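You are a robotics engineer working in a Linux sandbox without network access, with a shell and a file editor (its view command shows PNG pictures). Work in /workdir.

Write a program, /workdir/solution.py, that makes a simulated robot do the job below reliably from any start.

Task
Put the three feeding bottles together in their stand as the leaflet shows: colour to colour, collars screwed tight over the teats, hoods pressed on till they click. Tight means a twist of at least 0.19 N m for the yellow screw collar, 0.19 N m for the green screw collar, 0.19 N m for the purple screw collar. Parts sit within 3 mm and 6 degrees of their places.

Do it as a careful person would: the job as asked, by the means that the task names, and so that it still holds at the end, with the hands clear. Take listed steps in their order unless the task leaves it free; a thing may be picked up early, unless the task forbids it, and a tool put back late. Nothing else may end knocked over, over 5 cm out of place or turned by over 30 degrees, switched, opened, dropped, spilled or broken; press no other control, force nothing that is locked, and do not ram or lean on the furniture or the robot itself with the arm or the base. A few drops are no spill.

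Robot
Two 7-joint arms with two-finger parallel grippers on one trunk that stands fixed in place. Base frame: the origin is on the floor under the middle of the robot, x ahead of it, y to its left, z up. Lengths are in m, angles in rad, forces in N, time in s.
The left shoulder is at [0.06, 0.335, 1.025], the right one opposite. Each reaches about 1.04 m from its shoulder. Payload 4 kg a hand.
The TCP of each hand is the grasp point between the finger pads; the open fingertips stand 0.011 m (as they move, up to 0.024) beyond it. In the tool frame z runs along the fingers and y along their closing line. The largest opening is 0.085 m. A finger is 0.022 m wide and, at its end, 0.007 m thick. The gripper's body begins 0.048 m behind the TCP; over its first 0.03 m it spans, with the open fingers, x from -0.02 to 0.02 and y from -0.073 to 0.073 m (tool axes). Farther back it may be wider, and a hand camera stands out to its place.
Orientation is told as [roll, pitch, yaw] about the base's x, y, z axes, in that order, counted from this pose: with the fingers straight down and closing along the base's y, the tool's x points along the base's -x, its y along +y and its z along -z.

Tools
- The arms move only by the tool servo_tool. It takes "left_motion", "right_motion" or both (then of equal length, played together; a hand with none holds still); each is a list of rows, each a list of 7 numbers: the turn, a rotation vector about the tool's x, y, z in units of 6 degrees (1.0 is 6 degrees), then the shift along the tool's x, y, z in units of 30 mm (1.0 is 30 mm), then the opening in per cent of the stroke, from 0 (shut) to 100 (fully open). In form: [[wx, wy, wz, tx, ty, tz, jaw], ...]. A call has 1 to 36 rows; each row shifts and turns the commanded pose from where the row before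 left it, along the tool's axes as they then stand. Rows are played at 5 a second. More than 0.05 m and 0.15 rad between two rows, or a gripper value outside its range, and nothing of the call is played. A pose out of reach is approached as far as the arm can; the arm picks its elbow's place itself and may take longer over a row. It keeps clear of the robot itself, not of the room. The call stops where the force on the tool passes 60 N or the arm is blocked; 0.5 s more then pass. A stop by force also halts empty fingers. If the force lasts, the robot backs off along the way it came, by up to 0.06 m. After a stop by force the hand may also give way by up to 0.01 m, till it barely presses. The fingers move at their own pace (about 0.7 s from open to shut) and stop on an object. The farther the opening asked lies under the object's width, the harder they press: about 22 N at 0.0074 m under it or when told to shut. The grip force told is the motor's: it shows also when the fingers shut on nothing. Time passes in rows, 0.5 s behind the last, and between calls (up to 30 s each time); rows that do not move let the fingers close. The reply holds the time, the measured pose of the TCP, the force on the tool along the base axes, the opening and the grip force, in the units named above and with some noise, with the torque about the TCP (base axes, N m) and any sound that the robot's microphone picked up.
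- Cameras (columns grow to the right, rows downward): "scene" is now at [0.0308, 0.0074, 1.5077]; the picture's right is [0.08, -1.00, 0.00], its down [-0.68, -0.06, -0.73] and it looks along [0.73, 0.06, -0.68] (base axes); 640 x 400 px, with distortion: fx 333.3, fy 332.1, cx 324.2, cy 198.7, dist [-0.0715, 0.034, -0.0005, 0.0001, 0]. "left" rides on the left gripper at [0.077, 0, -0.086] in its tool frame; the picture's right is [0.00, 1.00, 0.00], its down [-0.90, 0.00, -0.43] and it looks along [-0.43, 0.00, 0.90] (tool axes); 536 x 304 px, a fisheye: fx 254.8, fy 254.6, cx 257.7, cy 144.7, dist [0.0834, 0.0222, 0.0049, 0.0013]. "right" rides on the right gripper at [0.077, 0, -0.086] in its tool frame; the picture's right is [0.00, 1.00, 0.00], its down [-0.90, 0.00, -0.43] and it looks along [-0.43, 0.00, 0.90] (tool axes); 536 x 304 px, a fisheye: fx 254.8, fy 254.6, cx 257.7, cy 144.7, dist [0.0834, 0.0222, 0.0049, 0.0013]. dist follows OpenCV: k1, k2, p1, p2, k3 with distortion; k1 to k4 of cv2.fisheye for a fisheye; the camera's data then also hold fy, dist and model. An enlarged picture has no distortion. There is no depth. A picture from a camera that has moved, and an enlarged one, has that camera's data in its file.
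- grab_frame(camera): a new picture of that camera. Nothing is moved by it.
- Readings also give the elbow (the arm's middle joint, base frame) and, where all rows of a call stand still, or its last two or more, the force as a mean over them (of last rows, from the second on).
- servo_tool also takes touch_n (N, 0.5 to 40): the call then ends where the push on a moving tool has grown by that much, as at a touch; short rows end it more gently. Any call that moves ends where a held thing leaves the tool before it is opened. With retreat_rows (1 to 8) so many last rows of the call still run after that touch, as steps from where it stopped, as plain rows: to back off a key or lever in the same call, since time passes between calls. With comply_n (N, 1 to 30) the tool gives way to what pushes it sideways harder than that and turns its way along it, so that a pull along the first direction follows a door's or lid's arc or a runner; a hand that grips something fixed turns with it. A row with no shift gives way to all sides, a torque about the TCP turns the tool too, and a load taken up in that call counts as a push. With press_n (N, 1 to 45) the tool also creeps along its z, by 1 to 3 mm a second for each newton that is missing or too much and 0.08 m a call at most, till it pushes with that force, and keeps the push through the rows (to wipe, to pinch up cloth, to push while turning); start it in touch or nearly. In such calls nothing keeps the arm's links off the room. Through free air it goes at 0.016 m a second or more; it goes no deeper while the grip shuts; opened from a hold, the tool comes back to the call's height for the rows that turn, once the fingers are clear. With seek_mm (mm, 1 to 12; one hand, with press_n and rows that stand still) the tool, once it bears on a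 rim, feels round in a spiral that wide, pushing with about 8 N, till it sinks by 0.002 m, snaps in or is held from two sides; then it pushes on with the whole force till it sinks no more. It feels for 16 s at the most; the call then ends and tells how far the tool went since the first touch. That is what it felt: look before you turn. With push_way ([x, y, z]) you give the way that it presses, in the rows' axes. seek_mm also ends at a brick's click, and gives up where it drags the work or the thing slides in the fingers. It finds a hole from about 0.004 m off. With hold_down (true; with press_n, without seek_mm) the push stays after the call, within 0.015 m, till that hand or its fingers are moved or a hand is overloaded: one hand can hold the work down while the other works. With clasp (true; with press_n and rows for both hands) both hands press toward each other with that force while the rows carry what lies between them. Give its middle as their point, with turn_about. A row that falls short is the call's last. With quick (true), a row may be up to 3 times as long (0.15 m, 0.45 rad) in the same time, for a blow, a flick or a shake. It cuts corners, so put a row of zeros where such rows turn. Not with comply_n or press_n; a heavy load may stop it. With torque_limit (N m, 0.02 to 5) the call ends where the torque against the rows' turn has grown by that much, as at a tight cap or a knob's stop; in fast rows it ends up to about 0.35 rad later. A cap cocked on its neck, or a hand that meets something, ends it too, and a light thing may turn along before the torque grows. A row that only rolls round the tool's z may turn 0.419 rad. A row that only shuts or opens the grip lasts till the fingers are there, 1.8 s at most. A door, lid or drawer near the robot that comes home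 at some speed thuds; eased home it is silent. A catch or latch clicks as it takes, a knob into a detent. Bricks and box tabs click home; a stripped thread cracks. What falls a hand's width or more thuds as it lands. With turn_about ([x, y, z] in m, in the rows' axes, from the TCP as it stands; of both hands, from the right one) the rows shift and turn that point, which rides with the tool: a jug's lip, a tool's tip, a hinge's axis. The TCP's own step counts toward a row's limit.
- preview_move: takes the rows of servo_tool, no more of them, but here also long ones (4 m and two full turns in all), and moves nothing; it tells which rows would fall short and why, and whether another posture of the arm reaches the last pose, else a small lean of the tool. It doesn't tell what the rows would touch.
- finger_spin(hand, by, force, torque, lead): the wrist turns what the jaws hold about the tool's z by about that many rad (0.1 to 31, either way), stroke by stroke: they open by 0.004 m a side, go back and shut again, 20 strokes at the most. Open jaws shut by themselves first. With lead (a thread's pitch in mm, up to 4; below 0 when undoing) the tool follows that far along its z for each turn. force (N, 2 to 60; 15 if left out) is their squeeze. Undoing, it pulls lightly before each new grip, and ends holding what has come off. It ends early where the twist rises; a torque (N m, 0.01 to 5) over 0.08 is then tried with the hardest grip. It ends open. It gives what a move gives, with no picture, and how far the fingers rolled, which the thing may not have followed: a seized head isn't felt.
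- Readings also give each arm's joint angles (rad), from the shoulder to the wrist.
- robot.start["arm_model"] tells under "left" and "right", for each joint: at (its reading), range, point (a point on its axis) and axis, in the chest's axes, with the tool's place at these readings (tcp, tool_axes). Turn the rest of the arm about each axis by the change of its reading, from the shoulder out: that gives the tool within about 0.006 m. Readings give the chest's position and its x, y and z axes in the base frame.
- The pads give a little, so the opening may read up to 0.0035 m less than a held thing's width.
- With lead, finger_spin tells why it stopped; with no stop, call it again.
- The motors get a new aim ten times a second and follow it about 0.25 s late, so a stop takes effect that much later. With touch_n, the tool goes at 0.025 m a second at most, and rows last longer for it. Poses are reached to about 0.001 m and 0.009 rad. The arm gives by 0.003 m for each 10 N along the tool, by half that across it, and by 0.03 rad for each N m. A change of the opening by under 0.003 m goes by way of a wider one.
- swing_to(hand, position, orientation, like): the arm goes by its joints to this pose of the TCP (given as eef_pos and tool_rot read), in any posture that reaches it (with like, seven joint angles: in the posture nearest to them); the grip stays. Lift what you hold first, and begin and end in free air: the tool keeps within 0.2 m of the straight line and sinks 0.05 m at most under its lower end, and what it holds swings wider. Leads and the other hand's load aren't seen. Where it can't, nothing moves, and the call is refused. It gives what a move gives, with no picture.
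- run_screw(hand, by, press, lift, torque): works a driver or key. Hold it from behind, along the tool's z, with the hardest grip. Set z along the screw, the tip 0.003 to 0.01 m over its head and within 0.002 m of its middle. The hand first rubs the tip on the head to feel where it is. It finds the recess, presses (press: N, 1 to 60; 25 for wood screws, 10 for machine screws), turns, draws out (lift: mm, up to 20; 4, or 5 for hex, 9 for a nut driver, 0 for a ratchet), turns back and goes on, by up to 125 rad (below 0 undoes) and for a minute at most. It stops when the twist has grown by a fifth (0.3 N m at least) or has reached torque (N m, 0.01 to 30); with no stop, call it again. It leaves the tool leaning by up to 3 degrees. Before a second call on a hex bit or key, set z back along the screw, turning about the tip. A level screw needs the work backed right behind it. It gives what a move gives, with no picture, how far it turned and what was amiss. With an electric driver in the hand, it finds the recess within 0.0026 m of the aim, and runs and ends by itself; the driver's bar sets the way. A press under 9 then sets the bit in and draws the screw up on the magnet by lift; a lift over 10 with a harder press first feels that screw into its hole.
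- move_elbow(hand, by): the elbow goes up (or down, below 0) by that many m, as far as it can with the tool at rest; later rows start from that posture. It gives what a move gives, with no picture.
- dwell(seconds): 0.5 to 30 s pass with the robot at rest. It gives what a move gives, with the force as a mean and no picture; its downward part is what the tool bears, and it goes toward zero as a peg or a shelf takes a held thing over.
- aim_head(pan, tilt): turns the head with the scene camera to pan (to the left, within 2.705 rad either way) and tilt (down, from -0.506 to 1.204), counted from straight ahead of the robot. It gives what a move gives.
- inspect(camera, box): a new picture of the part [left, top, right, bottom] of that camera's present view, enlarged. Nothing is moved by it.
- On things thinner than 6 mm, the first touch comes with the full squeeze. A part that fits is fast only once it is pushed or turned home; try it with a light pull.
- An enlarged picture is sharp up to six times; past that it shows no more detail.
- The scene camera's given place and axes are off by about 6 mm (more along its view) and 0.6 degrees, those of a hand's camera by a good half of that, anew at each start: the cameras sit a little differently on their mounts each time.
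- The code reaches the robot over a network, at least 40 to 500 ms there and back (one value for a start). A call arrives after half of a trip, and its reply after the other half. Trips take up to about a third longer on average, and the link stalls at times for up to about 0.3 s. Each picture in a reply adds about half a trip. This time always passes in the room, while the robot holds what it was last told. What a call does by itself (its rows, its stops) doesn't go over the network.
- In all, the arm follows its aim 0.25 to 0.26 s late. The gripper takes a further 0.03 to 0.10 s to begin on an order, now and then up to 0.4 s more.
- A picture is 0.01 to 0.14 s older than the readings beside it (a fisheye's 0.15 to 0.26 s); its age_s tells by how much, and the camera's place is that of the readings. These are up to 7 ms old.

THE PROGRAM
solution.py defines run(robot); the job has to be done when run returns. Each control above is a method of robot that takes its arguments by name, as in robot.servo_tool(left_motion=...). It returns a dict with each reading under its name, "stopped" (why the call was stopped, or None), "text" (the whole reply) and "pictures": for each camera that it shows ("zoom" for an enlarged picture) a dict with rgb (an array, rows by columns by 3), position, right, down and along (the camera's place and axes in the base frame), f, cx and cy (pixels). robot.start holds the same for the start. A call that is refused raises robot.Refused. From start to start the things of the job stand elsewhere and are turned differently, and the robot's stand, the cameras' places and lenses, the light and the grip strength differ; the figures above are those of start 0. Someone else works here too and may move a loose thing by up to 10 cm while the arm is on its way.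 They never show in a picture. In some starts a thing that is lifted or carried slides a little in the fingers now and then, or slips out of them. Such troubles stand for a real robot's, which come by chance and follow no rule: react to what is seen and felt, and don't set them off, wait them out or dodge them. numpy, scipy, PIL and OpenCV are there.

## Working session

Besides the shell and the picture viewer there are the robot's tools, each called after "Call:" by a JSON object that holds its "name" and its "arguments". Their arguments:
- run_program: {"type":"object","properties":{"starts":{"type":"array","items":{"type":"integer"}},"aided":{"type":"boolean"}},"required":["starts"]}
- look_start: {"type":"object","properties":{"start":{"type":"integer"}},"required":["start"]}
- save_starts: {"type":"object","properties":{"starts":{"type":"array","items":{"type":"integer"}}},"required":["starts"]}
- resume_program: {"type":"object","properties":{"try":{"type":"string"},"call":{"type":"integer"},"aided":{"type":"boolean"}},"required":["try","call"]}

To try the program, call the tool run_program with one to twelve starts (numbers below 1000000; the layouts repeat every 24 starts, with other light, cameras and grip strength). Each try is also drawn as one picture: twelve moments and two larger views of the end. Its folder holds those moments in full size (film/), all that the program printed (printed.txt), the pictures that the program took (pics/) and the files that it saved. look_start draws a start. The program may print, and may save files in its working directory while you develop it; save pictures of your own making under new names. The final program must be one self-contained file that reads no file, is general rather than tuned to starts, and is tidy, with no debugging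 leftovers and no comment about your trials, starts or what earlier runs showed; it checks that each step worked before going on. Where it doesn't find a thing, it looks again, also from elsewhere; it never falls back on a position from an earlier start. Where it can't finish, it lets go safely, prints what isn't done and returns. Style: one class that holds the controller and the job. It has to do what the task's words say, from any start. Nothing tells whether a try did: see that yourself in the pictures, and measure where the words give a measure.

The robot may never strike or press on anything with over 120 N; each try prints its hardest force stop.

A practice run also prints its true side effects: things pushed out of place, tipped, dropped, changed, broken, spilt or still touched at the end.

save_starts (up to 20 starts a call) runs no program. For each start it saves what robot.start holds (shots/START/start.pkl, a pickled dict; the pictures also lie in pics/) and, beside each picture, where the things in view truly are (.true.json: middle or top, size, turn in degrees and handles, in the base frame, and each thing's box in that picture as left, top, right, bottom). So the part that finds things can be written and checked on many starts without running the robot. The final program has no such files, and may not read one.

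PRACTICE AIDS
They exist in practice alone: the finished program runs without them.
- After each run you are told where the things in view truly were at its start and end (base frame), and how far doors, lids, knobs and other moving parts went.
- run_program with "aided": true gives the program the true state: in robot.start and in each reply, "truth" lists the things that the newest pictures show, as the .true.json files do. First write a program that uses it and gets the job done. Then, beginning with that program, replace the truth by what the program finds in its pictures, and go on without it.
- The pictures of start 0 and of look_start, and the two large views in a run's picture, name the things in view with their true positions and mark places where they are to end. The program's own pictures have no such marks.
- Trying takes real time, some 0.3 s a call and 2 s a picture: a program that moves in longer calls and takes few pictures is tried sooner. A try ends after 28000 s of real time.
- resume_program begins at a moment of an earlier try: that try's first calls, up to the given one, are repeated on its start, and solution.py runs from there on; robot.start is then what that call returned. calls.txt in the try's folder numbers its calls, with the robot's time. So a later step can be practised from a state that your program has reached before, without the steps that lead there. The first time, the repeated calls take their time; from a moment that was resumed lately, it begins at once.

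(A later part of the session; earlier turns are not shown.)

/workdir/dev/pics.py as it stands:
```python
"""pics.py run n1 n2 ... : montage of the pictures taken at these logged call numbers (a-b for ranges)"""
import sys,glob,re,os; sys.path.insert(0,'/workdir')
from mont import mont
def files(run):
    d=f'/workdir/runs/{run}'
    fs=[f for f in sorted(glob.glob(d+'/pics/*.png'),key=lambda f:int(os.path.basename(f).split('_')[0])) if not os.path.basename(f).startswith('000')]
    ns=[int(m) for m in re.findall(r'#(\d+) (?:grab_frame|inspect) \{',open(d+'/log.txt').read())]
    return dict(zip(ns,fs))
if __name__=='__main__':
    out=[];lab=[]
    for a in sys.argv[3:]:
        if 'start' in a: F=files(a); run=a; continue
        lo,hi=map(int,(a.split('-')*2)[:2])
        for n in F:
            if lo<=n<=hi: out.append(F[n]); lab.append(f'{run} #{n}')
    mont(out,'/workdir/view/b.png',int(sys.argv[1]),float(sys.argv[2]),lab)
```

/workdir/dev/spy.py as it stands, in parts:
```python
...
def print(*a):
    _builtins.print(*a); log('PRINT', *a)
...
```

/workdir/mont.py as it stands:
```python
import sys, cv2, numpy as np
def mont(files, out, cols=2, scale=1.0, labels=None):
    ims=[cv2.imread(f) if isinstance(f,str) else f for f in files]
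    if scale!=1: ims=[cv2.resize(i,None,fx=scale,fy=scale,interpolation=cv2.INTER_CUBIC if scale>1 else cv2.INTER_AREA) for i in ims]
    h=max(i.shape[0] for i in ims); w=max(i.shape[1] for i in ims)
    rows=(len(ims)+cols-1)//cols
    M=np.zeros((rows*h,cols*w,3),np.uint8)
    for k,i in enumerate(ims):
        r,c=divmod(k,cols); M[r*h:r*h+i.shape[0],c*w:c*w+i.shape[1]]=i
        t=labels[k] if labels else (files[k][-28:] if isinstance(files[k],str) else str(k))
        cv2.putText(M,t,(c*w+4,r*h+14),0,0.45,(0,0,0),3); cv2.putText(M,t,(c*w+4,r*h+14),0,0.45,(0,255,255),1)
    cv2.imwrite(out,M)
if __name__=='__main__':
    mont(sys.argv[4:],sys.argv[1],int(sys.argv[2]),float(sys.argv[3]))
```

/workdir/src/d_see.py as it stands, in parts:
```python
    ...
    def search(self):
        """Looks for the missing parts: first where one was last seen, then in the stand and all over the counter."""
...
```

Call:
{"name": "run_program", "arguments": {"starts": [50,70,51,55,53,64,65,52,56,58,59,60], "aided": true}}

```text
start 50: the program ran to its end; ended at 1903 s after 795 calls; force stops 0; side effects: none; picture: runs/037_start50/film.png
truly, at the start (base frame, m): bottle stand middle [0.56, 0.09, 0.915], turned -90.0 degrees; yellow feeding bottle middle [0.489, 0.577, 0.954], turned -85.0 degrees; wide teat middle [0.497, 0.37, 0.926], turned -5.0 degrees; green feeding bottle middle [0.475, 0.101, 0.954], turned 93.0 degrees; wide teat middle [0.644, 0.229, 0.922], turned -106.0 degrees; purple feeding bottle middle [0.602, 0.468, 0.958], turned -70.0 degrees; wide teat middle [0.498, 0.303, 0.926], turned 171.0 degrees; yellow screw collar middle [0.54, -0.298, 0.914], turned -70.0 degrees; yellow bottle hood middle [0.625, -0.11, 0.927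], turned 105.0 degrees; green screw collar middle [0.483, -0.111, 0.915], turned 0.0 degrees; green bottle hood middle [0.618, -0.205, 0.927], turned -90.0 degrees; purple screw collar middle [0.53, -0.204, 0.914], turned -90.0 degrees; purple bottle hood middle [0.618, -0.291, 0.927], turned -90.0 degrees; collar tray middle [0.574, -0.205, 0.906], turned -90.0 degrees; bottle tray middle [0.558, 0.382, 0.906], turned -90.0 degrees; squeezed orange peel middle [0.735, -0.15, 0.913], turned -90.0 degrees
truly, at the end (base frame, m): bottle stand middle [0.561, 0.09, 0.915], turned -90.0 degrees; yellow feeding bottle middle [0.561, 0.177, 0.962], turned -123.0 degrees; wide teat middle [0.561, 0.09, 1.034], turned -36.0 degrees; green feeding bottle middle [0.561, 0.09, 0.962], turned 77.0 degrees; wide teat middle [0.562, 0.002, 1.034], turned -60.0 degrees; purple feeding bottle middle [0.561, 0.002, 0.962], turned -118.0 degrees; wide teat middle [0.561, 0.178, 1.034], turned -164.0 degrees; yellow screw collar middle [0.561, 0.177, 1.014], turned -162.0 degrees; yellow bottle hood middle [0.561, 0.177, 1.04], turned 131.0 degrees; green screw collar middle [0.561, 0.09, 1.014], turned -102.0 degrees; green bottle hood middle [0.561, 0.09, 1.04], turned -12.0 degrees; purple screw collar middle [0.561, 0.002, 1.014], turned 113.0 degrees; purple bottle hood middle [0.561, 0.002, 1.04], turned -21.0 degrees; bottle leaflet middle [0.655, 0.786, 1.033], turned -94.0 degrees
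truly, parts that move: formula water dispenser amount dial turns from 0 (shut) to 110 (open) degrees: 0 at the start, 0 to 0 on the way, 0 at the end; formula water dispenser start button slides from 0 (shut) to 3 (open) mm: -0 at the start, -0 to -0 on the way, -0 at the end; probe thermometer power button slides from 0 (shut) to 2 (open) mm: -0 at the start, -0 to -0 on the way, -0 at the end; steam steriliser lid turns from 0 (shut) to 88 (open) degrees: -0 at the start, -0 to -0 on the way, -0 at the end; steam steriliser start button slides from 0 (shut) to 3 (open) mm: -0 at the start, -0 to -0 on the way, -0 at the end
Trouble: the green collar is caught on what it stands on.
Trouble: the green collar slipped out of the fingers.
All three bottles are together: collars tight, hoods clicked on.
clock 1903.2 troubles 3

start 70: the program ran to its end; ended at 1417 s after 611 calls; force stops 0; side effects: none; picture: runs/037_start70/film.png
truly, at the start (base frame, m): bottle stand middle [0.61, 0.14, 0.915], turned -90.0 degrees; yellow feeding bottle middle [0.642, 0.441, 0.958], turned -113.0 degrees; wide teat middle [0.557, 0.531, 0.926], turned -93.0 degrees; green feeding bottle middle [0.637, 0.355, 0.958], turned -93.0 degrees; wide teat middle [0.52, 0.245, 0.922], turned 79.0 degrees; purple feeding bottle middle [0.647, 0.526, 0.958], turned -73.0 degrees; wide teat middle [0.521, 0.176, 0.922], turned -77.0 degrees; yellow screw collar middle [0.575, -0.176, 0.914], turned 35.0 degrees; yellow bottle hood middle [0.71, 0.234, 0.923], turned -76.0 degrees; green screw collar middle [0.599, -0.05, 0.914], turned -180.0 degrees; green bottle hood middle [0.663, -0.145, 0.927], turned -92.0 degrees; purple screw collar middle [0.705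, 0.072, 0.91], turned -72.0 degrees; purple bottle hood middle [0.661, -0.231, 0.927], turned -92.0 degrees; collar tray middle [0.619, -0.144, 0.906], turned -92.0 degrees; squeezed orange peel middle [0.785, -0.1, 0.913], turned -90.0 degrees; orange half middle [0.73, -0.388, 0.922], turned -90.0 degrees
truly, at the end (base frame, m): bottle stand middle [0.611, 0.14, 0.915], turned -90.0 degrees; yellow feeding bottle middle [0.61, 0.228, 0.962], turned -175.0 degrees; wide teat middle [0.61, 0.228, 1.034], turned -105.0 degrees; green feeding bottle middle [0.611, 0.141, 0.962], turned -125.0 degrees; purple feeding bottle middle [0.611, 0.052, 0.962], turned -150.0 degrees; yellow screw collar middle [0.61, 0.228, 1.014], turned -125.0 degrees; yellow bottle hood middle [0.61, 0.228, 1.04], turned -68.0 degrees; green screw collar middle [0.611, 0.141, 1.014], turned 37.0 degrees; green bottle hood middle [0.611, 0.141, 1.04], turned -8.0 degrees; purple screw collar middle [0.611, 0.052, 1.014], turned 95.0 degrees; purple bottle hood middle [0.611, 0.052, 1.04], turned -36.0 degrees; bottle tray middle [0.598, 0.443, 0.906], turned -93.0 degrees
truly, parts that move: formula water dispenser amount dial turns from 0 (shut) to 110 (open) degrees: 0 at the start, 0 to 0 on the way, 0 at the end; formula water dispenser start button slides from 0 (shut) to 3 (open) mm: -0 at the start, -0 to -0 on the way, -0 at the end; probe thermometer power button slides from 0 (shut) to 2 (open) mm: -0 at the start, -0 to -0 on the way, -0 at the end; steam steriliser start button slides from 0 (shut) to 3 (open) mm: -0 at the start, -0 to -0 on the way, -0 at the end
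All three bottles are together: collars tight, hoods clicked on.
clock 1416.4 troubles 0

start 51: the program ran to its end; ended at 1356 s after 660 calls; force stops 0; side effects: none; picture: runs/037_start51/film.png
truly, at the start (base frame, m): bottle stand middle [0.56, 0.14, 0.915], turned -90.0 degrees; yellow feeding bottle middle [0.618, 0.531, 0.958], turned -85.0 degrees; wide teat middle [0.481, 0.658, 0.922], turned -143.0 degrees; green feeding bottle middle [0.658, 0.238, 0.954], turned -64.0 degrees; wide teat middle [0.475, 0.152, 0.922], turned 131.0 degrees; purple feeding bottle middle [0.597, 0.343, 0.958], turned 15.0 degrees; wide teat middle [0.503, 0.434, 0.926], turned 49.0 degrees; yellow screw collar middle [0.493, -0.21, 0.914], turned 48.0 degrees; yellow bottle hood middle [0.564, -0.04, 0.927], turned 174.0 degrees; green screw collar middle [0.444, 0.046, 0.91], turned -171.0 degrees; green bottle hood middle [0.587, -0.141, 0.927], turned -90.0 degrees; purple screw collar middle [0.485, -0.079, 0.914], turned -97.0 degrees; purple bottle hood middle [0.587, -0.227, 0.927], turned -90.0 degrees; collar tray middle [0.543, -0.14, 0.906], turned -90.0 degrees; bottle tray middle [0.558, 0.432, 0.906], turned -90.0 degrees
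truly, at the end (base frame, m): bottle stand middle [0.56, 0.137, 0.915], turned -90.0 degrees; yellow feeding bottle middle [0.559, 0.225, 0.962], turned -156.0 degrees; green feeding bottle middle [0.56, 0.137, 0.962], turned -99.0 degrees; purple feeding bottle middle [0.56, 0.049, 0.962], turned -15.0 degrees; wide teat middle [0.561, 0.137, 1.034], turned 13.0 degrees; yellow screw collar middle [0.559, 0.225, 1.014], turned -173.0 degrees; yellow bottle hood middle [0.559, 0.225, 1.04], turned 171.0 degrees; green screw collar middle [0.56, 0.137, 1.014], turned 17.0 degrees; green bottle hood middle [0.56, 0.137, 1.04], turned 4.0 degrees; purple screw collar middle [0.56, 0.049, 1.014], turned 81.0 degrees; purple bottle hood middle [0.56, 0.049, 1.04], turned -19.0 degrees; bottle leaflet middle [0.644, 0.835, 1.033], turned -84.0 degrees; bottle tray middle [0.558, 0.432, 0.906], turned -90.0 degrees
truly, parts that move: formula water dispenser amount dial turns from 0 (shut) to 110 (open) degrees: 0 at the start, 0 to 0 on the way, 0 at the end; formula water dispenser start button slides from 0 (shut) to 3 (open) mm: -0 at the start, -0 to -0 on the way, -0 at the end; probe thermometer power button slides from 0 (shut) to 2 (open) mm: -0 at the start, -0 to -0 on the way, -0 at the end; steam steriliser start button slides from 0 (shut) to 3 (open) mm: -0 at the start, -0 to -0 on the way, -0 at the end
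Trouble: a finger came down on something beside the yellow collar.
All three bottles are together: collars tight, hoods clicked on.
clock 1355.6 troubles 1

start 55: the program ran to its end; ended at 1291 s after 635 calls; force stops 0; side effects: none; picture: runs/037_start55/film.png
truly, at the start (base frame, m): bottle stand middle [0.61, 0.04, 0.915], turned -90.0 degrees; yellow feeding bottle middle [0.652, 0.332, 0.958], turned -110.0 degrees; wide teat middle [0.543, 0.531, 0.922], turned 95.0 degrees; green feeding bottle middle [0.627, 0.236, 0.958], turned -4.0 degrees; wide teat middle [0.712, 0.102, 0.922], turned -169.0 degrees; purple feeding bottle middle [0.652, 0.418, 0.958], turned -70.0 degrees; wide teat middle [0.518, 0.141, 0.922], turned 156.0 degrees; yellow screw collar middle [0.555, -0.336, 0.914], turned -91.0 degrees; yellow bottle hood middle [0.506, 0.002, 0.923], turned -172.0 degrees; green screw collar middle [0.558, -0.164, 0.914], turned -91.0 degrees; green bottle hood middle [0.712, -0.026, 0.923], turned -8.0 degrees; purple screw collar middle [0.557, -0.25, 0.914], turned -91.0 degrees; purple bottle hood middle [0.64, -0.297, 0.927], turned 8.0 degrees; collar tray middle [0.601, -0.25, 0.906], turned -91.0 degrees; squeezed orange peel middle [0.785, -0.2, 0.913], turned -90.0 degrees; bottle tray middle [0.608, 0.332, 0.906], turned -90.0 degrees
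truly, at the end (base frame, m): bottle stand middle [0.609, 0.04, 0.915], turned -90.0 degrees; yellow feeding bottle middle [0.608, 0.128, 0.962], turned -159.0 degrees; wide teat middle [0.611, -0.048, 1.034], turned -10.0 degrees; green feeding bottle middle [0.609, 0.041, 0.962], turned -42.0 degrees; purple feeding bottle middle [0.61, -0.047, 0.962], turned -162.0 degrees; yellow screw collar middle [0.608, 0.128, 1.014], turned -174.0 degrees; yellow bottle hood middle [0.608, 0.128, 1.04], turned -157.0 degrees; green screw collar middle [0.609, 0.041, 1.014], turned 99.0 degrees; green bottle hood middle [0.609, 0.041, 1.04], turned -19.0 degrees; purple screw collar middle [0.61, -0.047, 1.014], turned 81.0 degrees; purple bottle hood middle [0.61, -0.047, 1.04], turned 73.0 degrees; bottle leaflet middle [0.717, 0.725, 1.033], turned -92.0 degrees
truly, parts that move: formula water dispenser amount dial turns from 0 (shut) to 110 (open) degrees: 0 at the start, 0 to 0 on the way, 0 at the end; formula water dispenser start button slides from 0 (shut) to 3 (open) mm: -0 at the start, -0 to -0 on the way, -0 at the end; probe thermometer power button slides from 0 (shut) to 2 (open) mm: -0 at the start, -0 to -0 on the way, -0 at the end; steam steriliser start button slides from 0 (shut) to 3 (open) mm: -0 at the start, -0 to -0 on the way, -0 at the end
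All three bottles are together: collars tight, hoods clicked on.
clock 1290.6 troubles 0

start 53: the program ran to its end; ended at 1377 s after 639 calls; force stops 0; side effects: none; picture: runs/037_start53/film.png
truly, at the start (base frame, m): bottle stand middle [0.561, 0.145, 0.915], turned -88.0 degrees; yellow feeding bottle middle [0.593, 0.451, 0.958], turned -111.0 degrees; wide teat middle [0.501, 0.483, 0.926], turned -131.0 degrees; green feeding bottle middle [0.682, 0.286, 0.954], turned -4.0 degrees; wide teat middle [0.495, 0.368, 0.926], turned 55.0 degrees; purple feeding bottle middle [0.681, 0.499, 0.954], turned 179.0 degrees; wide teat middle [0.471, 0.092, 0.922], turned -65.0 degrees; yellow screw collar middle [0.684, -0.005, 0.91], turned -92.0 degrees; yellow bottle hood middle [0.594, -0.056, 0.927], turned -91.0 degrees; green screw collar middle [0.506, -0.055, 0.914], turned -91.0 degrees; green bottle hood middle [0.592, -0.142, 0.927], turned -91.0 degrees; purple screw collar middle [0.503, -0.174, 0.914], turned -96.0 degrees; purple bottle hood middle [0.591, -0.228, 0.927], turned -91.0 degrees; collar tray middle [0.548, -0.141, 0.906], turned -91.0 degrees; squeezed orange peel middle [0.735, -0.1, 0.913], turned -90.0 degrees; orange half middle [0.68, -0.388, 0.922], turned -90.0 degrees
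truly, at the end (base frame, m): bottle stand middle [0.562, 0.145, 0.915], turned -88.0 degrees; yellow feeding bottle middle [0.559, 0.233, 0.962], turned -164.0 degrees; wide teat middle [0.562, 0.146, 1.034], turned -170.0 degrees; green feeding bottle middle [0.562, 0.146, 0.962], turned -14.0 degrees; wide teat middle [0.559, 0.233, 1.034], turned 40.0 degrees; purple feeding bottle middle [0.566, 0.057, 0.962], turned 123.0 degrees; wide teat middle [0.566, 0.057, 1.034], turned -76.0 degrees; yellow screw collar middle [0.559, 0.233, 1.014], turned 49.0 degrees; yellow bottle hood middle [0.559, 0.233, 1.04], turned -76.0 degrees; green screw collar middle [0.562, 0.146, 1.014], turned 107.0 degrees; green bottle hood middle [0.562, 0.146, 1.04], turned -17.0 degrees; purple screw collar middle [0.566, 0.057, 1.014], turned 102.0 degrees; purple bottle hood middle [0.566, 0.057, 1.04], turned -25.0 degrees; bottle tray middle [0.549, 0.452, 0.906], turned -91.0 degrees; bottle leaflet middle [0.647, 0.858, 1.033], turned -100.0 degrees
truly, parts that move: formula water dispenser amount dial turns from 0 (shut) to 110 (open) degrees: 0 at the start, 0 to 0 on the way, 0 at the end; formula water dispenser start button slides from 0 (shut) to 3 (open) mm: -0 at the start, -0 to -0 on the way, -0 at the end; probe thermometer power button slides from 0 (shut) to 2 (open) mm: -0 at the start, -0 to -0 on the way, -0 at the end
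Trouble: the green bottle is no longer where it was.
All three bottles are together: collars tight, hoods clicked on.
clock 1377.4 troubles 1

start 64: the program ran to its end; ended at 1594 s after 720 calls; force stops 0; side effects: none; picture: runs/037_start64/film.png
truly, at the start (base frame, m): bottle stand middle [0.61, 0.14, 0.915], turned -90.0 degrees; yellow feeding bottle middle [0.565, 0.436, 0.958], turned 71.0 degrees; wide teat middle [0.726, 0.547, 0.922], turned 38.0 degrees; green feeding bottle middle [0.646, 0.357, 0.958], turned -91.0 degrees; wide teat middle [0.717, 0.268, 0.922], turned 75.0 degrees; purple feeding bottle middle [0.625, 0.539, 0.958], turned -11.0 degrees; wide teat middle [0.717, 0.177, 0.922], turned -32.0 degrees; yellow screw collar middle [0.564, -0.238, 0.914], turned -90.0 degrees; yellow bottle hood middle [0.512, 0.039, 0.923], turned -41.0 degrees; green screw collar middle [0.713, 0.056, 0.91], turned -97.0 degrees; green bottle hood middle [0.652, -0.152, 0.927], turned -90.0 degrees; purple screw collar middle [0.733, -0.207, 0.91], turned -178.0 degrees; purple bottle hood middle [0.57, -0.107, 0.927], turned 157.0 degrees; collar tray middle [0.608, -0.152, 0.906], turned -90.0 degrees
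truly, at the end (base frame, m): bottle stand middle [0.61, 0.139, 0.915], turned -90.0 degrees; yellow feeding bottle middle [0.61, 0.227, 0.962], turned 18.0 degrees; wide teat middle [0.61, 0.051, 1.034], turned -42.0 degrees; green feeding bottle middle [0.611, 0.139, 0.962], turned -113.0 degrees; purple feeding bottle middle [0.611, 0.051, 0.962], turned -88.0 degrees; yellow screw collar middle [0.61, 0.227, 1.014], turned 113.0 degrees; yellow bottle hood middle [0.61, 0.227, 1.04], turned -29.0 degrees; green screw collar middle [0.611, 0.139, 1.014], turned 99.0 degrees; green bottle hood middle [0.611, 0.139, 1.04], turned -57.0 degrees; purple screw collar middle [0.611, 0.051, 1.014], turned 55.0 degrees; purple bottle hood middle [0.611, 0.051, 1.04], turned 168.0 degrees
truly, parts that move: formula water dispenser amount dial turns from 0 (shut) to 110 (open) degrees: 0 at the start, 0 to 0 on the way, 0 at the end; formula water dispenser start button slides from 0 (shut) to 3 (open) mm: -0 at the start, -0 to -0 on the way, -0 at the end; probe thermometer power button slides from 0 (shut) to 2 (open) mm: -0 at the start, -0 to -0 on the way, -0 at the end; steam steriliser start button slides from 0 (shut) to 3 (open) mm: -0 at the start, -0 to -0 on the way, -0 at the end
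Trouble: the green bottle does not go onto its place.
All three bottles are together: collars tight, hoods clicked on.
clock 1594.0 troubles 1

start 65: the program ran to its end; ended at 1480 s after 657 calls; force stops 0; side effects: none; picture: runs/037_start65/film.png
truly, at the start (base frame, m): bottle stand middle [0.56, 0.14, 0.915], turned -90.0 degrees; yellow feeding bottle middle [0.584, 0.434, 0.958], turned 18.0 degrees; wide teat middle [0.459, 0.6, 0.922], turned 67.0 degrees; green feeding bottle middle [0.655, 0.255, 0.954], turned 142.0 degrees; wide teat middle [0.512, 0.432, 0.926], turned -90.0 degrees; purple feeding bottle middle [0.497, 0.514, 0.958], turned 112.0 degrees; wide teat middle [0.471, 0.248, 0.922], turned -155.0 degrees; yellow screw collar middle [0.509, -0.191, 0.914], turned 46.0 degrees; yellow bottle hood middle [0.602, -0.066, 0.927], turned -90.0 degrees; green screw collar middle [0.498, -0.083, 0.914], turned -166.0 degrees; green bottle hood middle [0.602, -0.152, 0.927], turned -90.0 degrees; purple screw collar middle [0.476, 0.035, 0.91], turned 88.0 degrees; purple bottle hood middle [0.602, -0.238, 0.927], turned -90.0 degrees; collar tray middle [0.558, -0.152, 0.906], turned -90.0 degrees
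truly, at the end (base frame, m): bottle stand middle [0.56, 0.14, 0.915], turned -90.0 degrees; yellow feeding bottle middle [0.56, 0.228, 0.962], turned -45.0 degrees; wide teat middle [0.561, 0.228, 1.034], turned -27.0 degrees; green feeding bottle middle [0.56, 0.139, 0.962], turned 128.0 degrees; wide teat middle [0.56, 0.139, 1.034], turned -112.0 degrees; purple feeding bottle middle [0.561, 0.052, 0.962], turned 59.0 degrees; wide teat middle [0.561, 0.052, 1.034], turned 161.0 degrees; yellow screw collar middle [0.56, 0.228, 1.014], turned -95.0 degrees; yellow bottle hood middle [0.56, 0.228, 1.04], turned -86.0 degrees; green screw collar middle [0.56, 0.139, 1.014], turned 12.0 degrees; green bottle hood middle [0.56, 0.139, 1.04], turned -75.0 degrees; purple screw collar middle [0.561, 0.052, 1.014], turned -90.0 degrees; purple bottle hood middle [0.561, 0.052, 1.04], turned -2.0 degrees; bottle tray middle [0.558, 0.432, 0.906], turned -90.0 degrees; bottle leaflet middle [0.642, 0.856, 1.033], turned -82.0 degrees
truly, parts that move: formula water dispenser amount dial turns from 0 (shut) to 110 (open) degrees: 0 at the start, 0 to 0 on the way, 0 at the end; formula water dispenser start button slides from 0 (shut) to 3 (open) mm: -0 at the start, -0 to -0 on the way, -0 at the end; probe thermometer power button slides from 0 (shut) to 2 (open) mm: -0 at the start, -0 to -0 on the way, -0 at the end
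Trouble: the teat is no longer where it was.
Trouble: a finger came down on something beside the green collar.
All three bottles are together: collars tight, hoods clicked on.
clock 1480.0 troubles 2

start 52: the program ran to its end; ended at 1696 s after 731 calls; force stops 0; side effects: none; picture: runs/037_start52/film.png
truly, at the start (base frame, m): bottle stand middle [0.66, 0.04, 0.915], turned -90.0 degrees; yellow feeding bottle middle [0.763, 0.01, 0.954], turned -174.0 degrees; wide teat middle [0.69, 0.256, 0.926], turned 38.0 degrees; green feeding bottle middle [0.546, -0.012, 0.954], turned 28.0 degrees; wide teat middle [0.762, 0.135, 0.922], turned -101.0 degrees; purple feeding bottle middle [0.626, 0.359, 0.958], turned -103.0 degrees; wide teat middle [0.572, 0.114, 0.922], turned -75.0 degrees; yellow screw collar middle [0.61, -0.331, 0.914], turned -88.0 degrees; yellow bottle hood middle [0.776, -0.107, 0.923], turned 67.0 degrees; green screw collar middle [0.604, -0.159, 0.914], turned -88.0 degrees; green bottle hood middle [0.695, -0.242, 0.927], turned -88.0 degrees; purple screw collar middle [0.607, -0.245, 0.914], turned -88.0 degrees; purple bottle hood middle [0.698, -0.328, 0.927], turned -88.0 degrees; collar tray middle [0.651, -0.243, 0.906], turned -88.0 degrees; bottle tray middle [0.648, 0.351, 0.906], turned -87.0 degrees; dishwasher program dial middle [0.633, -0.336, 0.777], turned to 0.0 degrees (shut 0.0, open 240.0)
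truly, at the end (base frame, m): bottle stand middle [0.66, 0.04, 0.915], turned -90.0 degrees; yellow feeding bottle middle [0.661, 0.127, 0.962], turned -167.0 degrees; green feeding bottle middle [0.66, 0.039, 0.962], turned 6.0 degrees; wide teat middle [0.66, 0.128, 1.034], turned -84.0 degrees; purple feeding bottle middle [0.661, -0.049, 0.962], turned -151.0 degrees; wide teat middle [0.661, 0.039, 1.034], turned -80.0 degrees; yellow screw collar middle [0.661, 0.127, 1.014], turned -165.0 degrees; yellow bottle hood middle [0.661, 0.127, 1.04], turned 117.0 degrees; green screw collar middle [0.66, 0.039, 1.014], turned 70.0 degrees; green bottle hood middle [0.66, 0.039, 1.04], turned -7.0 degrees; purple screw collar middle [0.661, -0.049, 1.014], turned 81.0 degrees; purple bottle hood middle [0.661, -0.049, 1.04], turned -3.0 degrees
truly, parts that move: dishwasher program dial turns from 0 (shut) to 240 (open) degrees: 0 at the start, 0 to 0 on the way, 0 at the end; formula water dispenser amount dial turns from 0 (shut) to 110 (open) degrees: 0 at the start, 0 to 0 on the way, 0 at the end; probe thermometer power button slides from 0 (shut) to 2 (open) mm: -0 at the start, -0 to -0 on the way, -0 at the end
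Trouble: the green bottle is no longer where it was.
Trouble: the green hood slipped out of the fingers.
All three bottles are together: collars tight, hoods clicked on.
clock 1695.8 troubles 4

start 56: the program ran to its end; ended at 1796 s after 711 calls; force stops 0; side effects: none; picture: runs/037_start56/film.png
truly, at the start (base frame, m): bottle stand middle [0.523, 0.028, 0.915], turned -89.0 degrees; yellow feeding bottle middle [0.684, 0.381, 0.954], turned 83.0 degrees; wide teat middle [0.48, 0.549, 0.922], turned 33.0 degrees; green feeding bottle middle [0.604, 0.311, 0.958], turned -107.0 degrees; wide teat middle [0.506, 0.399, 0.926], turned -139.0 degrees; purple feeding bottle middle [0.602, 0.418, 0.958], turned -70.0 degrees; wide teat middle [0.529, 0.273, 0.926], turned 8.0 degrees; yellow screw collar middle [0.53, -0.344, 0.914], turned 81.0 degrees; yellow bottle hood middle [0.637, 0.016, 0.923], turned -40.0 degrees; green screw collar middle [0.514, -0.166, 0.914], turned -90.0 degrees; green bottle hood middle [0.591, -0.242, 0.927], turned -105.0 degrees; purple screw collar middle [0.514, -0.252, 0.914], turned -90.0 degrees; purple bottle hood middle [0.602, -0.338, 0.927], turned -90.0 degrees; collar tray middle [0.558, -0.252, 0.906], turned -90.0 degrees; bottle tray middle [0.558, 0.332, 0.906], turned -90.0 degrees; clear feeding bottle middle [0.745, 0.26, 0.975], turned -90.0 degrees
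truly, at the end (base frame, m): bottle stand middle [0.523, 0.028, 0.915], turned -89.0 degrees; yellow feeding bottle middle [0.521, 0.116, 0.962], turned 43.0 degrees; wide teat middle [0.48, 0.549, 0.922], turned 33.0 degrees; green feeding bottle middle [0.523, 0.028, 0.962], turned -149.0 degrees; purple feeding bottle middle [0.558, 0.377, 0.958], turned -70.0 degrees; yellow screw collar middle [0.521, 0.116, 1.014], turned -28.0 degrees; yellow bottle hood middle [0.521, 0.116, 1.04], turned -33.0 degrees; green screw collar middle [0.523, 0.028, 1.014], turned 100.0 degrees; green bottle hood middle [0.523, 0.028, 1.04], turned -116.0 degrees; purple screw collar middle [0.514, -0.252, 0.914], turned -90.0 degrees; purple bottle hood middle [0.602, -0.338, 0.927], turned -90.0 degrees; bottle leaflet middle [0.642, 0.716, 1.033], turned -95.0 degrees
truly, parts that move: formula water dispenser amount dial turns from 0 (shut) to 110 (open) degrees: 0 at the start, 0 to 0 on the way, 0 at the end; formula water dispenser start button slides from 0 (shut) to 3 (open) mm: -0 at the start, -0 to -0 on the way, -0 at the end; probe thermometer power button slides from 0 (shut) to 2 (open) mm: -0 at the start, -0 to -0 on the way, -0 at the end; steam steriliser lid turns from 0 (shut) to 88 (open) degrees: -0 at the start, -0 to -0 on the way, -0 at the end; soda maker gas button slides from 0 (shut) to 6 (open) mm: -0 at the start, -0 to -0 on the way, -0 at the end
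Trouble: the purple bottle is no longer where it was.
Not done: purple bottle, purple teat, purple collar, purple tightening, purple hood.
clock 1796.4 troubles 1

start 58: the program ran to its end; ended at 1418 s after 649 calls; force stops 0; side effects: none; picture: runs/037_start58/film.png
truly, at the start (base frame, m): bottle stand middle [0.61, 0.09, 0.915], turned -90.0 degrees; yellow feeding bottle middle [0.659, 0.375, 0.958], turned -108.0 degrees; wide teat middle [0.566, 0.457, 0.926], turned -88.0 degrees; green feeding bottle middle [0.663, 0.289, 0.958], turned -88.0 degrees; wide teat middle [0.554, 0.646, 0.922], turned -61.0 degrees; purple feeding bottle middle [0.656, 0.461, 0.958], turned -68.0 degrees; wide teat middle [0.551, 0.366, 0.926], turned 11.0 degrees; yellow screw collar middle [0.551, -0.293, 0.914], turned -89.0 degrees; yellow bottle hood middle [0.709, -0.018, 0.923], turned 120.0 degrees; green screw collar middle [0.522, 0.002, 0.91], turned -180.0 degrees; green bottle hood middle [0.638, -0.206, 0.927], turned -89.0 degrees; purple screw collar middle [0.532, -0.121, 0.914], turned -18.0 degrees; purple bottle hood middle [0.732, -0.294, 0.923], turned -50.0 degrees; collar tray middle [0.594, -0.207, 0.906], turned -89.0 degrees
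truly, at the end (base frame, m): bottle stand middle [0.61, 0.09, 0.915], turned -90.0 degrees; yellow feeding bottle middle [0.609, 0.178, 0.962], turned -178.0 degrees; wide teat middle [0.609, 0.178, 1.034], turned -118.0 degrees; green feeding bottle middle [0.609, 0.09, 0.962], turned -146.0 degrees; wide teat middle [0.61, 0.002, 1.034], turned -125.0 degrees; purple feeding bottle middle [0.61, 0.002, 0.962], turned -161.0 degrees; wide teat middle [0.609, 0.09, 1.034], turned -16.0 degrees; yellow screw collar middle [0.609, 0.178, 1.014], turned -179.0 degrees; yellow bottle hood middle [0.609, 0.178, 1.04], turned 97.0 degrees; green screw collar middle [0.609, 0.09, 1.014], turned -74.0 degrees; green bottle hood middle [0.609, 0.09, 1.04], turned -44.0 degrees; purple screw collar middle [0.61, 0.002, 1.014], turned 171.0 degrees; purple bottle hood middle [0.61, 0.002, 1.04], turned -1.0 degrees
truly, parts that move: formula water dispenser amount dial turns from 0 (shut) to 110 (open) degrees: 0 at the start, 0 to 0 on the way, 0 at the end; formula water dispenser start button slides from 0 (shut) to 3 (open) mm: -0 at the start, -0 to -0 on the way, -0 at the end; probe thermometer power button slides from 0 (shut) to 2 (open) mm: -0 at the start, -0 to -0 on the way, -0 at the end; steam steriliser start button slides from 0 (shut) to 3 (open) mm: -0 at the start, -0 to -0 on the way, -0 at the end
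All three bottles are together: collars tight, hoods clicked on.
clock 1417.9 troubles 0

start 59: the program ran to its end; ended at 1382 s after 664 calls; force stops 0; side effects: none; picture: runs/037_start59/film.png
truly, at the start (base frame, m): bottle stand middle [0.63, -0.02, 0.915], turned -124.0 degrees; yellow feeding bottle middle [0.652, 0.282, 0.958], turned -110.0 degrees; wide teat middle [0.544, 0.279, 0.926], turned -7.0 degrees; green feeding bottle middle [0.632, 0.192, 0.958], turned -177.0 degrees; wide teat middle [0.735, 0.406, 0.922], turned 0.0 degrees; purple feeding bottle middle [0.647, 0.383, 0.958], turned 136.0 degrees; wide teat middle [0.562, 0.196, 0.926], turned -90.0 degrees; yellow screw collar middle [0.564, -0.388, 0.914], turned -90.0 degrees; yellow bottle hood middle [0.665, -0.226, 0.927], turned 108.0 degrees; green screw collar middle [0.564, -0.216, 0.914], turned -90.0 degrees; green bottle hood middle [0.652, -0.302, 0.927], turned -90.0 degrees; purple screw collar middle [0.554, -0.303, 0.914], turned -163.0 degrees; purple bottle hood middle [0.733, -0.377, 0.923], turned -114.0 degrees; bottle tray middle [0.608, 0.282, 0.906], turned -90.0 degrees; collar tray middle [0.608, -0.302, 0.906], turned -90.0 degrees; clear feeding bottle middle [0.795, 0.21, 0.975], turned -90.0 degrees
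truly, at the end (base frame, m): bottle stand middle [0.631, -0.02, 0.915], turned -124.0 degrees; yellow feeding bottle middle [0.68, 0.052, 0.962], turned -70.0 degrees; wide teat middle [0.581, -0.094, 1.034], turned -42.0 degrees; green feeding bottle middle [0.63, -0.021, 0.962], turned -146.0 degrees; wide teat middle [0.68, 0.053, 1.034], turned -112.0 degrees; purple feeding bottle middle [0.581, -0.094, 0.962], turned 95.0 degrees; wide teat middle [0.63, -0.021, 1.034], turned -97.0 degrees; yellow screw collar middle [0.68, 0.052, 1.014], turned 163.0 degrees; yellow bottle hood middle [0.68, 0.052, 1.04], turned 80.0 degrees; green screw collar middle [0.63, -0.021, 1.014], turned 92.0 degrees; green bottle hood middle [0.63, -0.021, 1.04], turned -64.0 degrees; purple screw collar middle [0.581, -0.094, 1.014], turned 43.0 degrees; purple bottle hood middle [0.581, -0.094, 1.04], turned -65.0 degrees; bottle leaflet middle [0.672, 0.661, 1.033], turned -85.0 degrees
truly, parts that move: formula water dispenser amount dial turns from 0 (shut) to 110 (open) degrees: 0 at the start, 0 to 0 on the way, 0 at the end; probe thermometer power button slides from 0 (shut) to 2 (open) mm: -0 at the start, -0 to -0 on the way, -0 at the end; dishwasher program dial turns from 0 (shut) to 240 (open) degrees: 0 at the start, 0 to 0 on the way, 0 at the end
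Trouble: the purple bottle is no longer where it was.
All three bottles are together: collars tight, hoods clicked on.
clock 1382.2 troubles 1

start 60: the program ran to its end; ended at 1490 s after 667 calls; force stops 0; side effects: none; picture: runs/037_start60/film.png
truly, at the start (base frame, m): bottle stand middle [0.659, 0.077, 0.915], turned -90.0 degrees; yellow feeding bottle middle [0.764, 0.22, 0.954], turned 173.0 degrees; wide teat middle [0.6, 0.34, 0.926], turned 143.0 degrees; green feeding bottle middle [0.7, 0.514, 0.958], turned -16.0 degrees; wide teat middle [0.589, 0.581, 0.922], turned -82.0 degrees; purple feeding bottle middle [0.689, 0.402, 0.958], turned 10.0 degrees; wide teat middle [0.561, 0.189, 0.922], turned 29.0 degrees; yellow screw collar middle [0.614, -0.288, 0.914], turned -90.0 degrees; yellow bottle hood middle [0.785, -0.243, 0.923], turned -83.0 degrees; green screw collar middle [0.614, -0.116, 0.914], turned -90.0 degrees; green bottle hood middle [0.702, -0.202, 0.927], turned -90.0 degrees; purple screw collar middle [0.54, 0.061, 0.91], turned 58.0 degrees; purple bottle hood middle [0.702, -0.288, 0.927], turned -90.0 degrees
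truly, at the end (base frame, m): bottle stand middle [0.658, 0.077, 0.915], turned -90.0 degrees; yellow feeding bottle middle [0.658, 0.164, 0.962], turned 156.0 degrees; wide teat middle [0.659, 0.165, 1.034], turned 97.0 degrees; green feeding bottle middle [0.658, 0.078, 0.962], turned -106.0 degrees; wide teat middle [0.658, -0.012, 1.034], turned -168.0 degrees; purple feeding bottle middle [0.658, -0.011, 0.962], turned -57.0 degrees; wide teat middle [0.658, 0.078, 1.034], turned 42.0 degrees; yellow screw collar middle [0.658, 0.164, 1.014], turned 99.0 degrees; yellow bottle hood middle [0.658, 0.164, 1.04], turned -40.0 degrees; green screw collar middle [0.658, 0.078, 1.014], turned 83.0 degrees; green bottle hood middle [0.658, 0.078, 1.04], turned -47.0 degrees; purple screw collar middle [0.658, -0.011, 1.014], turned -110.0 degrees; purple bottle hood middle [0.658, -0.011, 1.04], turned -116.0 degrees
truly, parts that move: formula water dispenser amount dial turns from 0 (shut) to 110 (open) degrees: 0 at the start, 0 to 0 on the way, 0 at the end; probe thermometer power button slides from 0 (shut) to 2 (open) mm: -0 at the start, -0 to -0 on the way, -0 at the end; formula water dispenser start button slides from 0 (shut) to 3 (open) mm: -0 at the start, -0 to -0 on the way, -0 at the end
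All three bottles are together: collars tight, hoods clicked on.
clock 1490.3 troubles 0
```

```bash
cd /workdir && awk '/no longer where/{f=1} f' runs/037_start56/log.txt | grep -v "servo\|dwell" | head -60 | cut -c1-190
```

```text
PRINT Trouble: the purple bottle is no longer where it was.
#135 grab_frame {'camera': 'left'}
#136 inspect {'camera': 'left', 'box': [114, 0, 248, 134]}
NOTE recognise bottle purple [0.561  0.543  0.9721] -> bottle [0.6396 0.5539 0.9489] tilt 90 score 0.20
#138 grab_frame {'camera': 'left'}
#140 grab_frame {'camera': 'left'}
#141 inspect {'camera': 'left', 'box': [225, 1, 376, 152]}
NOTE recognise bottle purple [0.558  0.375  0.9721] -> bottle [0.5578 0.3758 0.904 ] tilt 0 score 0.48
NOTE colour bottle purple strength 0.29 off -0.03
#142 inspect {'camera': 'left', 'box': [68, 20, 208, 160]}
NOTE recognise bottle purple [0.726  0.531  0.9721] -> bottle [0.7886 0.6042 0.9249] tilt 90 score 0.29
NOTE colour bottle purple strength 0.00 off 0.37
#143 inspect {'camera': 'left', 'box': [123, 80, 288, 245]}
NOTE recognise bottle purple [0.582  0.546  0.9721] -> bottle [0.6132 0.6224 0.9144] tilt 89 score 0.26
NOTE colour bottle purple strength -0.00 off 0.95
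#144 inspect {'camera': 'left', 'box': [71, 28, 214, 171]}
NOTE recognise bottle purple [0.711  0.537  0.9721] -> bottle [0.7653 0.6066 0.9224] tilt 89 score 0.25
NOTE colour bottle purple strength 0.00 off 0.78
#145 inspect {'camera': 'left', 'box': [12, 48, 135, 171]}
NOTE recognise bottle purple [0.795  0.618  0.9721] -> bottle [0.7884 0.6344 0.9335] tilt 117 score 0.16
#146 inspect {'camera': 'left', 'box': [135, 93, 302, 260]}
NOTE recognise bottle purple [0.558  0.549  0.9721] -> bottle [0.5667 0.627  0.9026] tilt 89 score 0.27
NOTE colour bottle purple strength -0.00 off 1.70
#148 inspect {'camera': 'left', 'box': [174, 85, 341, 252]}
NOTE recognise bottle purple [0.5575 0.376  0.974 ] -> bottle [0.5575 0.3767 0.9044] tilt 0 score 0.46
NOTE colour bottle purple strength 0.15 off -0.18
#150 inspect {'camera': 'left', 'box': [103, 57, 357, 304]}
NOTE recognise bottle purple [0.5204 0.1156 1.0821] -> bottle [0.5302 0.1207 0.9779] tilt 13 score 0.35
NOTE colour bottle purple strength -0.02 off 0.75
#151 inspect {'camera': 'left', 'box': [178, 57, 337, 215]}
NOTE recognise bottle purple [0.5221 0.0275 0.9781] -> bottle [0.5235 0.0283 0.9274] tilt 18 score 0.33
NOTE colour bottle purple strength -0.40 off -20.91
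#152 inspect {'camera': 'left', 'box': [203, 11, 345, 153]}
NOTE recognise bottle purple [ 0.524  -0.0611  0.9781] -> bottle [ 0.5244 -0.036   0.9698] tilt 146 score 0.38
NOTE colour bottle purple strength 0.23 off -0.17
#154 inspect {'camera': 'left', 'box': [190, 26, 336, 172]}
NOTE recognise bottle purple [ 0.5229 -0.0756  0.943 ] -> bottle [ 0.523  -0.0658  0.9212] tilt 17 score 0.35
NOTE colour bottle purple strength 0.40 off 0.04
#156 [333.0|550] swing l n=0 [0.4804, 0.33, 1.2004] h-0.0 l5.0 r0.0 F [-0.9, 0.0, 0.3] T [0.01, 0.03, 0.01] o 0.0852 g 0.0 q [-0.04, 0.21, -0.04, 1.13, 0.01, 1.72, -0.0] {'position': [0.48, 
#158 grab_frame {'camera': 'left'}
#160 grab_frame {'camera': 'left'}
#161 inspect {'camera': 'left', 'box': [75, 22, 216, 162]}
NOTE recognise bottle purple [0.558  0.378  0.9721] -> bottle [0.558  0.3778 0.9035] tilt 0 score 0.46
NOTE colour bottle purple strength 0.24 off -0.03
#163 inspect {'camera': 'left', 'box': [175, 87, 341, 253]}
NOTE recognise bottle purple [0.558  0.3774 0.9735] -> bottle [0.5572 0.3766 0.904 ] tilt 0 score 0.45
NOTE colour bottle purple strength 0.16 off -0.16
#165 grab_frame {'camera': 'left'}
#167 grab_frame {'camera': 'left'}
#168 inspect {'camera': 'left', 'box': [323, 34, 456, 167]}
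NOTE recognise bottle purple [0.558  0.378  0.9721] -> bottle [0.5579 0.3754 0.9029] tilt 0 score 0.52
NOTE colour bottle purple strength 0.34 off -0.03
#169 inspect {'camera': 'left', 'box': [206, 0, 354, 148]}
NOTE recognise bottle purple [0.582  0.549  0.9721] -> bottle [0.664  0.5505 0.9254] tilt 98 score 0.26
NOTE colour bottle purple strength -0.00 off 0.77
#170 inspect {'camera': 'left', 'box': [104, 0, 242, 138]}
NOTE recognise bottle purple [0.588  0.705  0.9721] -> bottle [0.6503 0.7178 0.9557] tilt 94 score 0.22
#171 inspect {'camera': 'left', 'box': [202, 0, 353, 150]}
NOTE recognise bottle purple [0.561  0.549  0.9721] -> bottle [0.5496 0.5377 0.9049] tilt 8 score 0.20
#173 inspect {'camera': 'left', 'box': [174, 85, 341, 251]}
```

```bash
cd /workdir && python3 dev/pics.py 3 1.0 037_start56 135 138 140 141 148 163 && grep -h -B1 "^NOTE colour bottle" runs/03[067]*/log.txt runs/028*/log.txt | python3 -c "
import sys,re
L=sys.stdin.read().split('\n'); import collections
d=collections.defaultdict(list)
for a,b in zip(L,L[1:]):
    m=re.search(r'tilt (\d+) score ([\d.]+)',a); n=re.search(r'colour bottle (\w+) strength ([-\d.]+) off ([-\d.]+)',b)
    if m and n and int(m[1])<5 and float(m[2])>.4: d[n[1]].append((float(n[2]),float(n[3]),float(m[2])))
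for k in d: print(k,len(d[k]),sorted(d[k])[:40])
"
```

```text
yellow 49 [(0.45, -0.1, 0.44), (0.45, -0.09, 0.45), (0.51, -0.03, 0.46), (0.51, -0.03, 0.47), (0.54, -0.09, 0.52), (0.54, -0.09, 0.53), (0.55, -0.08, 0.54), (0.61, -0.06, 0.53), (0.62, -0.07, 0.51), (0.63, -0.03, 0.49), (0.67, -0.08, 0.51), (0.67, -0.06, 0.51), (0.67, -0.06, 0.54), (0.67, -0.01, 0.52), (0.68, -0.08, 0.5), (0.7, -0.05, 0.48), (0.72, -0.01, 0.58), (0.73, -0.06, 0.46), (0.73, -0.06, 0.48), (0.76, -0.06, 0.46), (0.76, -0.06, 0.54), (0.77, -0.06, 0.49), (0.78, -0.06, 0.47), (0.78, -0.05, 0.53), (0.79, -0.05, 0.45), (0.79, -0.05, 0.45), (0.79, -0.04, 0.46), (0.8, -0.04, 0.44), (0.81, -0.07, 0.49), (0.81, -0.03, 0.46), (0.82, -0.03, 0.47), (0.82, -0.03, 0.48), (0.83, -0.05, 0.46), (0.83, -0.05, 0.52), (0.84, -0.05, 0.48), (0.84, -0.04, 0.56), (0.84, -0.04, 0.57), (0.85, -0.03, 0.47), (0.85, -0.03, 0.53), (0.86, -0.04, 0.51)]
green 52 [(0.25, 0.02, 0.48), (0.26, 0.02, 0.52), (0.27, -0.01, 0.47), (0.28, 0.02, 0.46), (0.28, 0.04, 0.46), (0.29, -0.14, 0.52), (0.29, -0.03, 0.51), (0.3, -0.19, 0.46), (0.3, -0.09, 0.44), (0.3, -0.07, 0.51), (0.3, 0.03, 0.45), (0.32, -0.16, 0.47), (0.32, -0.1, 0.48), (0.32, -0.03, 0.52), (0.32, -0.02, 0.49), (0.33, -0.02, 0.51), (0.34, -0.2, 0.46), (0.34, -0.14, 0.49), (0.34, -0.11, 0.5), (0.35, -0.13, 0.5), (0.35, -0.06, 0.48), (0.35, -0.05, 0.47), (0.36, -0.21, 0.43), (0.36, -0.06, 0.46), (0.37, -0.19, 0.46), (0.37, -0.11, 0.51), (0.37, -0.08, 0.47), (0.37, -0.05, 0.47), (0.38, -0.13, 0.46), (0.38, -0.12, 0.47), (0.38, -0.11, 0.44), (0.38, -0.11, 0.46), (0.38, -0.09, 0.42), (0.38, -0.08, 0.45), (0.38, -0.07, 0.45), (0.39, -0.17, 0.47), (0.39, -0.06, 0.45), (0.39, -0.06, 0.53), (0.4, -0.11, 0.48), (0.4, -0.05, 0.44)]
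purple 79 [(0.14, -0.19, 0.48), (0.14, -0.19, 0.49), (0.15, -0.18, 0.46), (0.15, -0.17, 0.47), (0.16, -0.18, 0.46), (0.16, -0.17, 0.46), (0.16, -0.17, 0.46), (0.16, -0.17, 0.47), (0.16, -0.16, 0.45), (0.16, -0.16, 0.45), (0.16, -0.16, 0.46), (0.16, -0.16, 0.46), (0.17, -0.18, 0.45), (0.17, -0.16, 0.49), (0.17, -0.1, 0.52), (0.18, -0.1, 0.53), (0.18, -0.04, 0.48), (0.19, -0.15, 0.44), (0.19, -0.02, 0.42), (0.2, -0.06, 0.48), (0.2, 0.07, 0.46), (0.21, -0.14, 0.47), (0.22, -0.09, 0.48), (0.22, -0.05, 0.5), (0.22, 0.01, 0.5), (0.22, 0.11, 0.48), (0.23, -0.11, 0.56), (0.23, -0.11, 0.56), (0.23, -0.05, 0.5), (0.23, -0.04, 0.54), (0.23, -0.03, 0.44), (0.23, -0.03, 0.49), (0.24, -0.03, 0.46), (0.24, -0.02, 0.5), (0.24, -0.01, 0.47), (0.25, -0.1, 0.49), (0.25, -0.07, 0.49), (0.25, -0.04, 0.5), (0.25, 0.06, 0.46), (0.26, 0.06, 0.45)]
```

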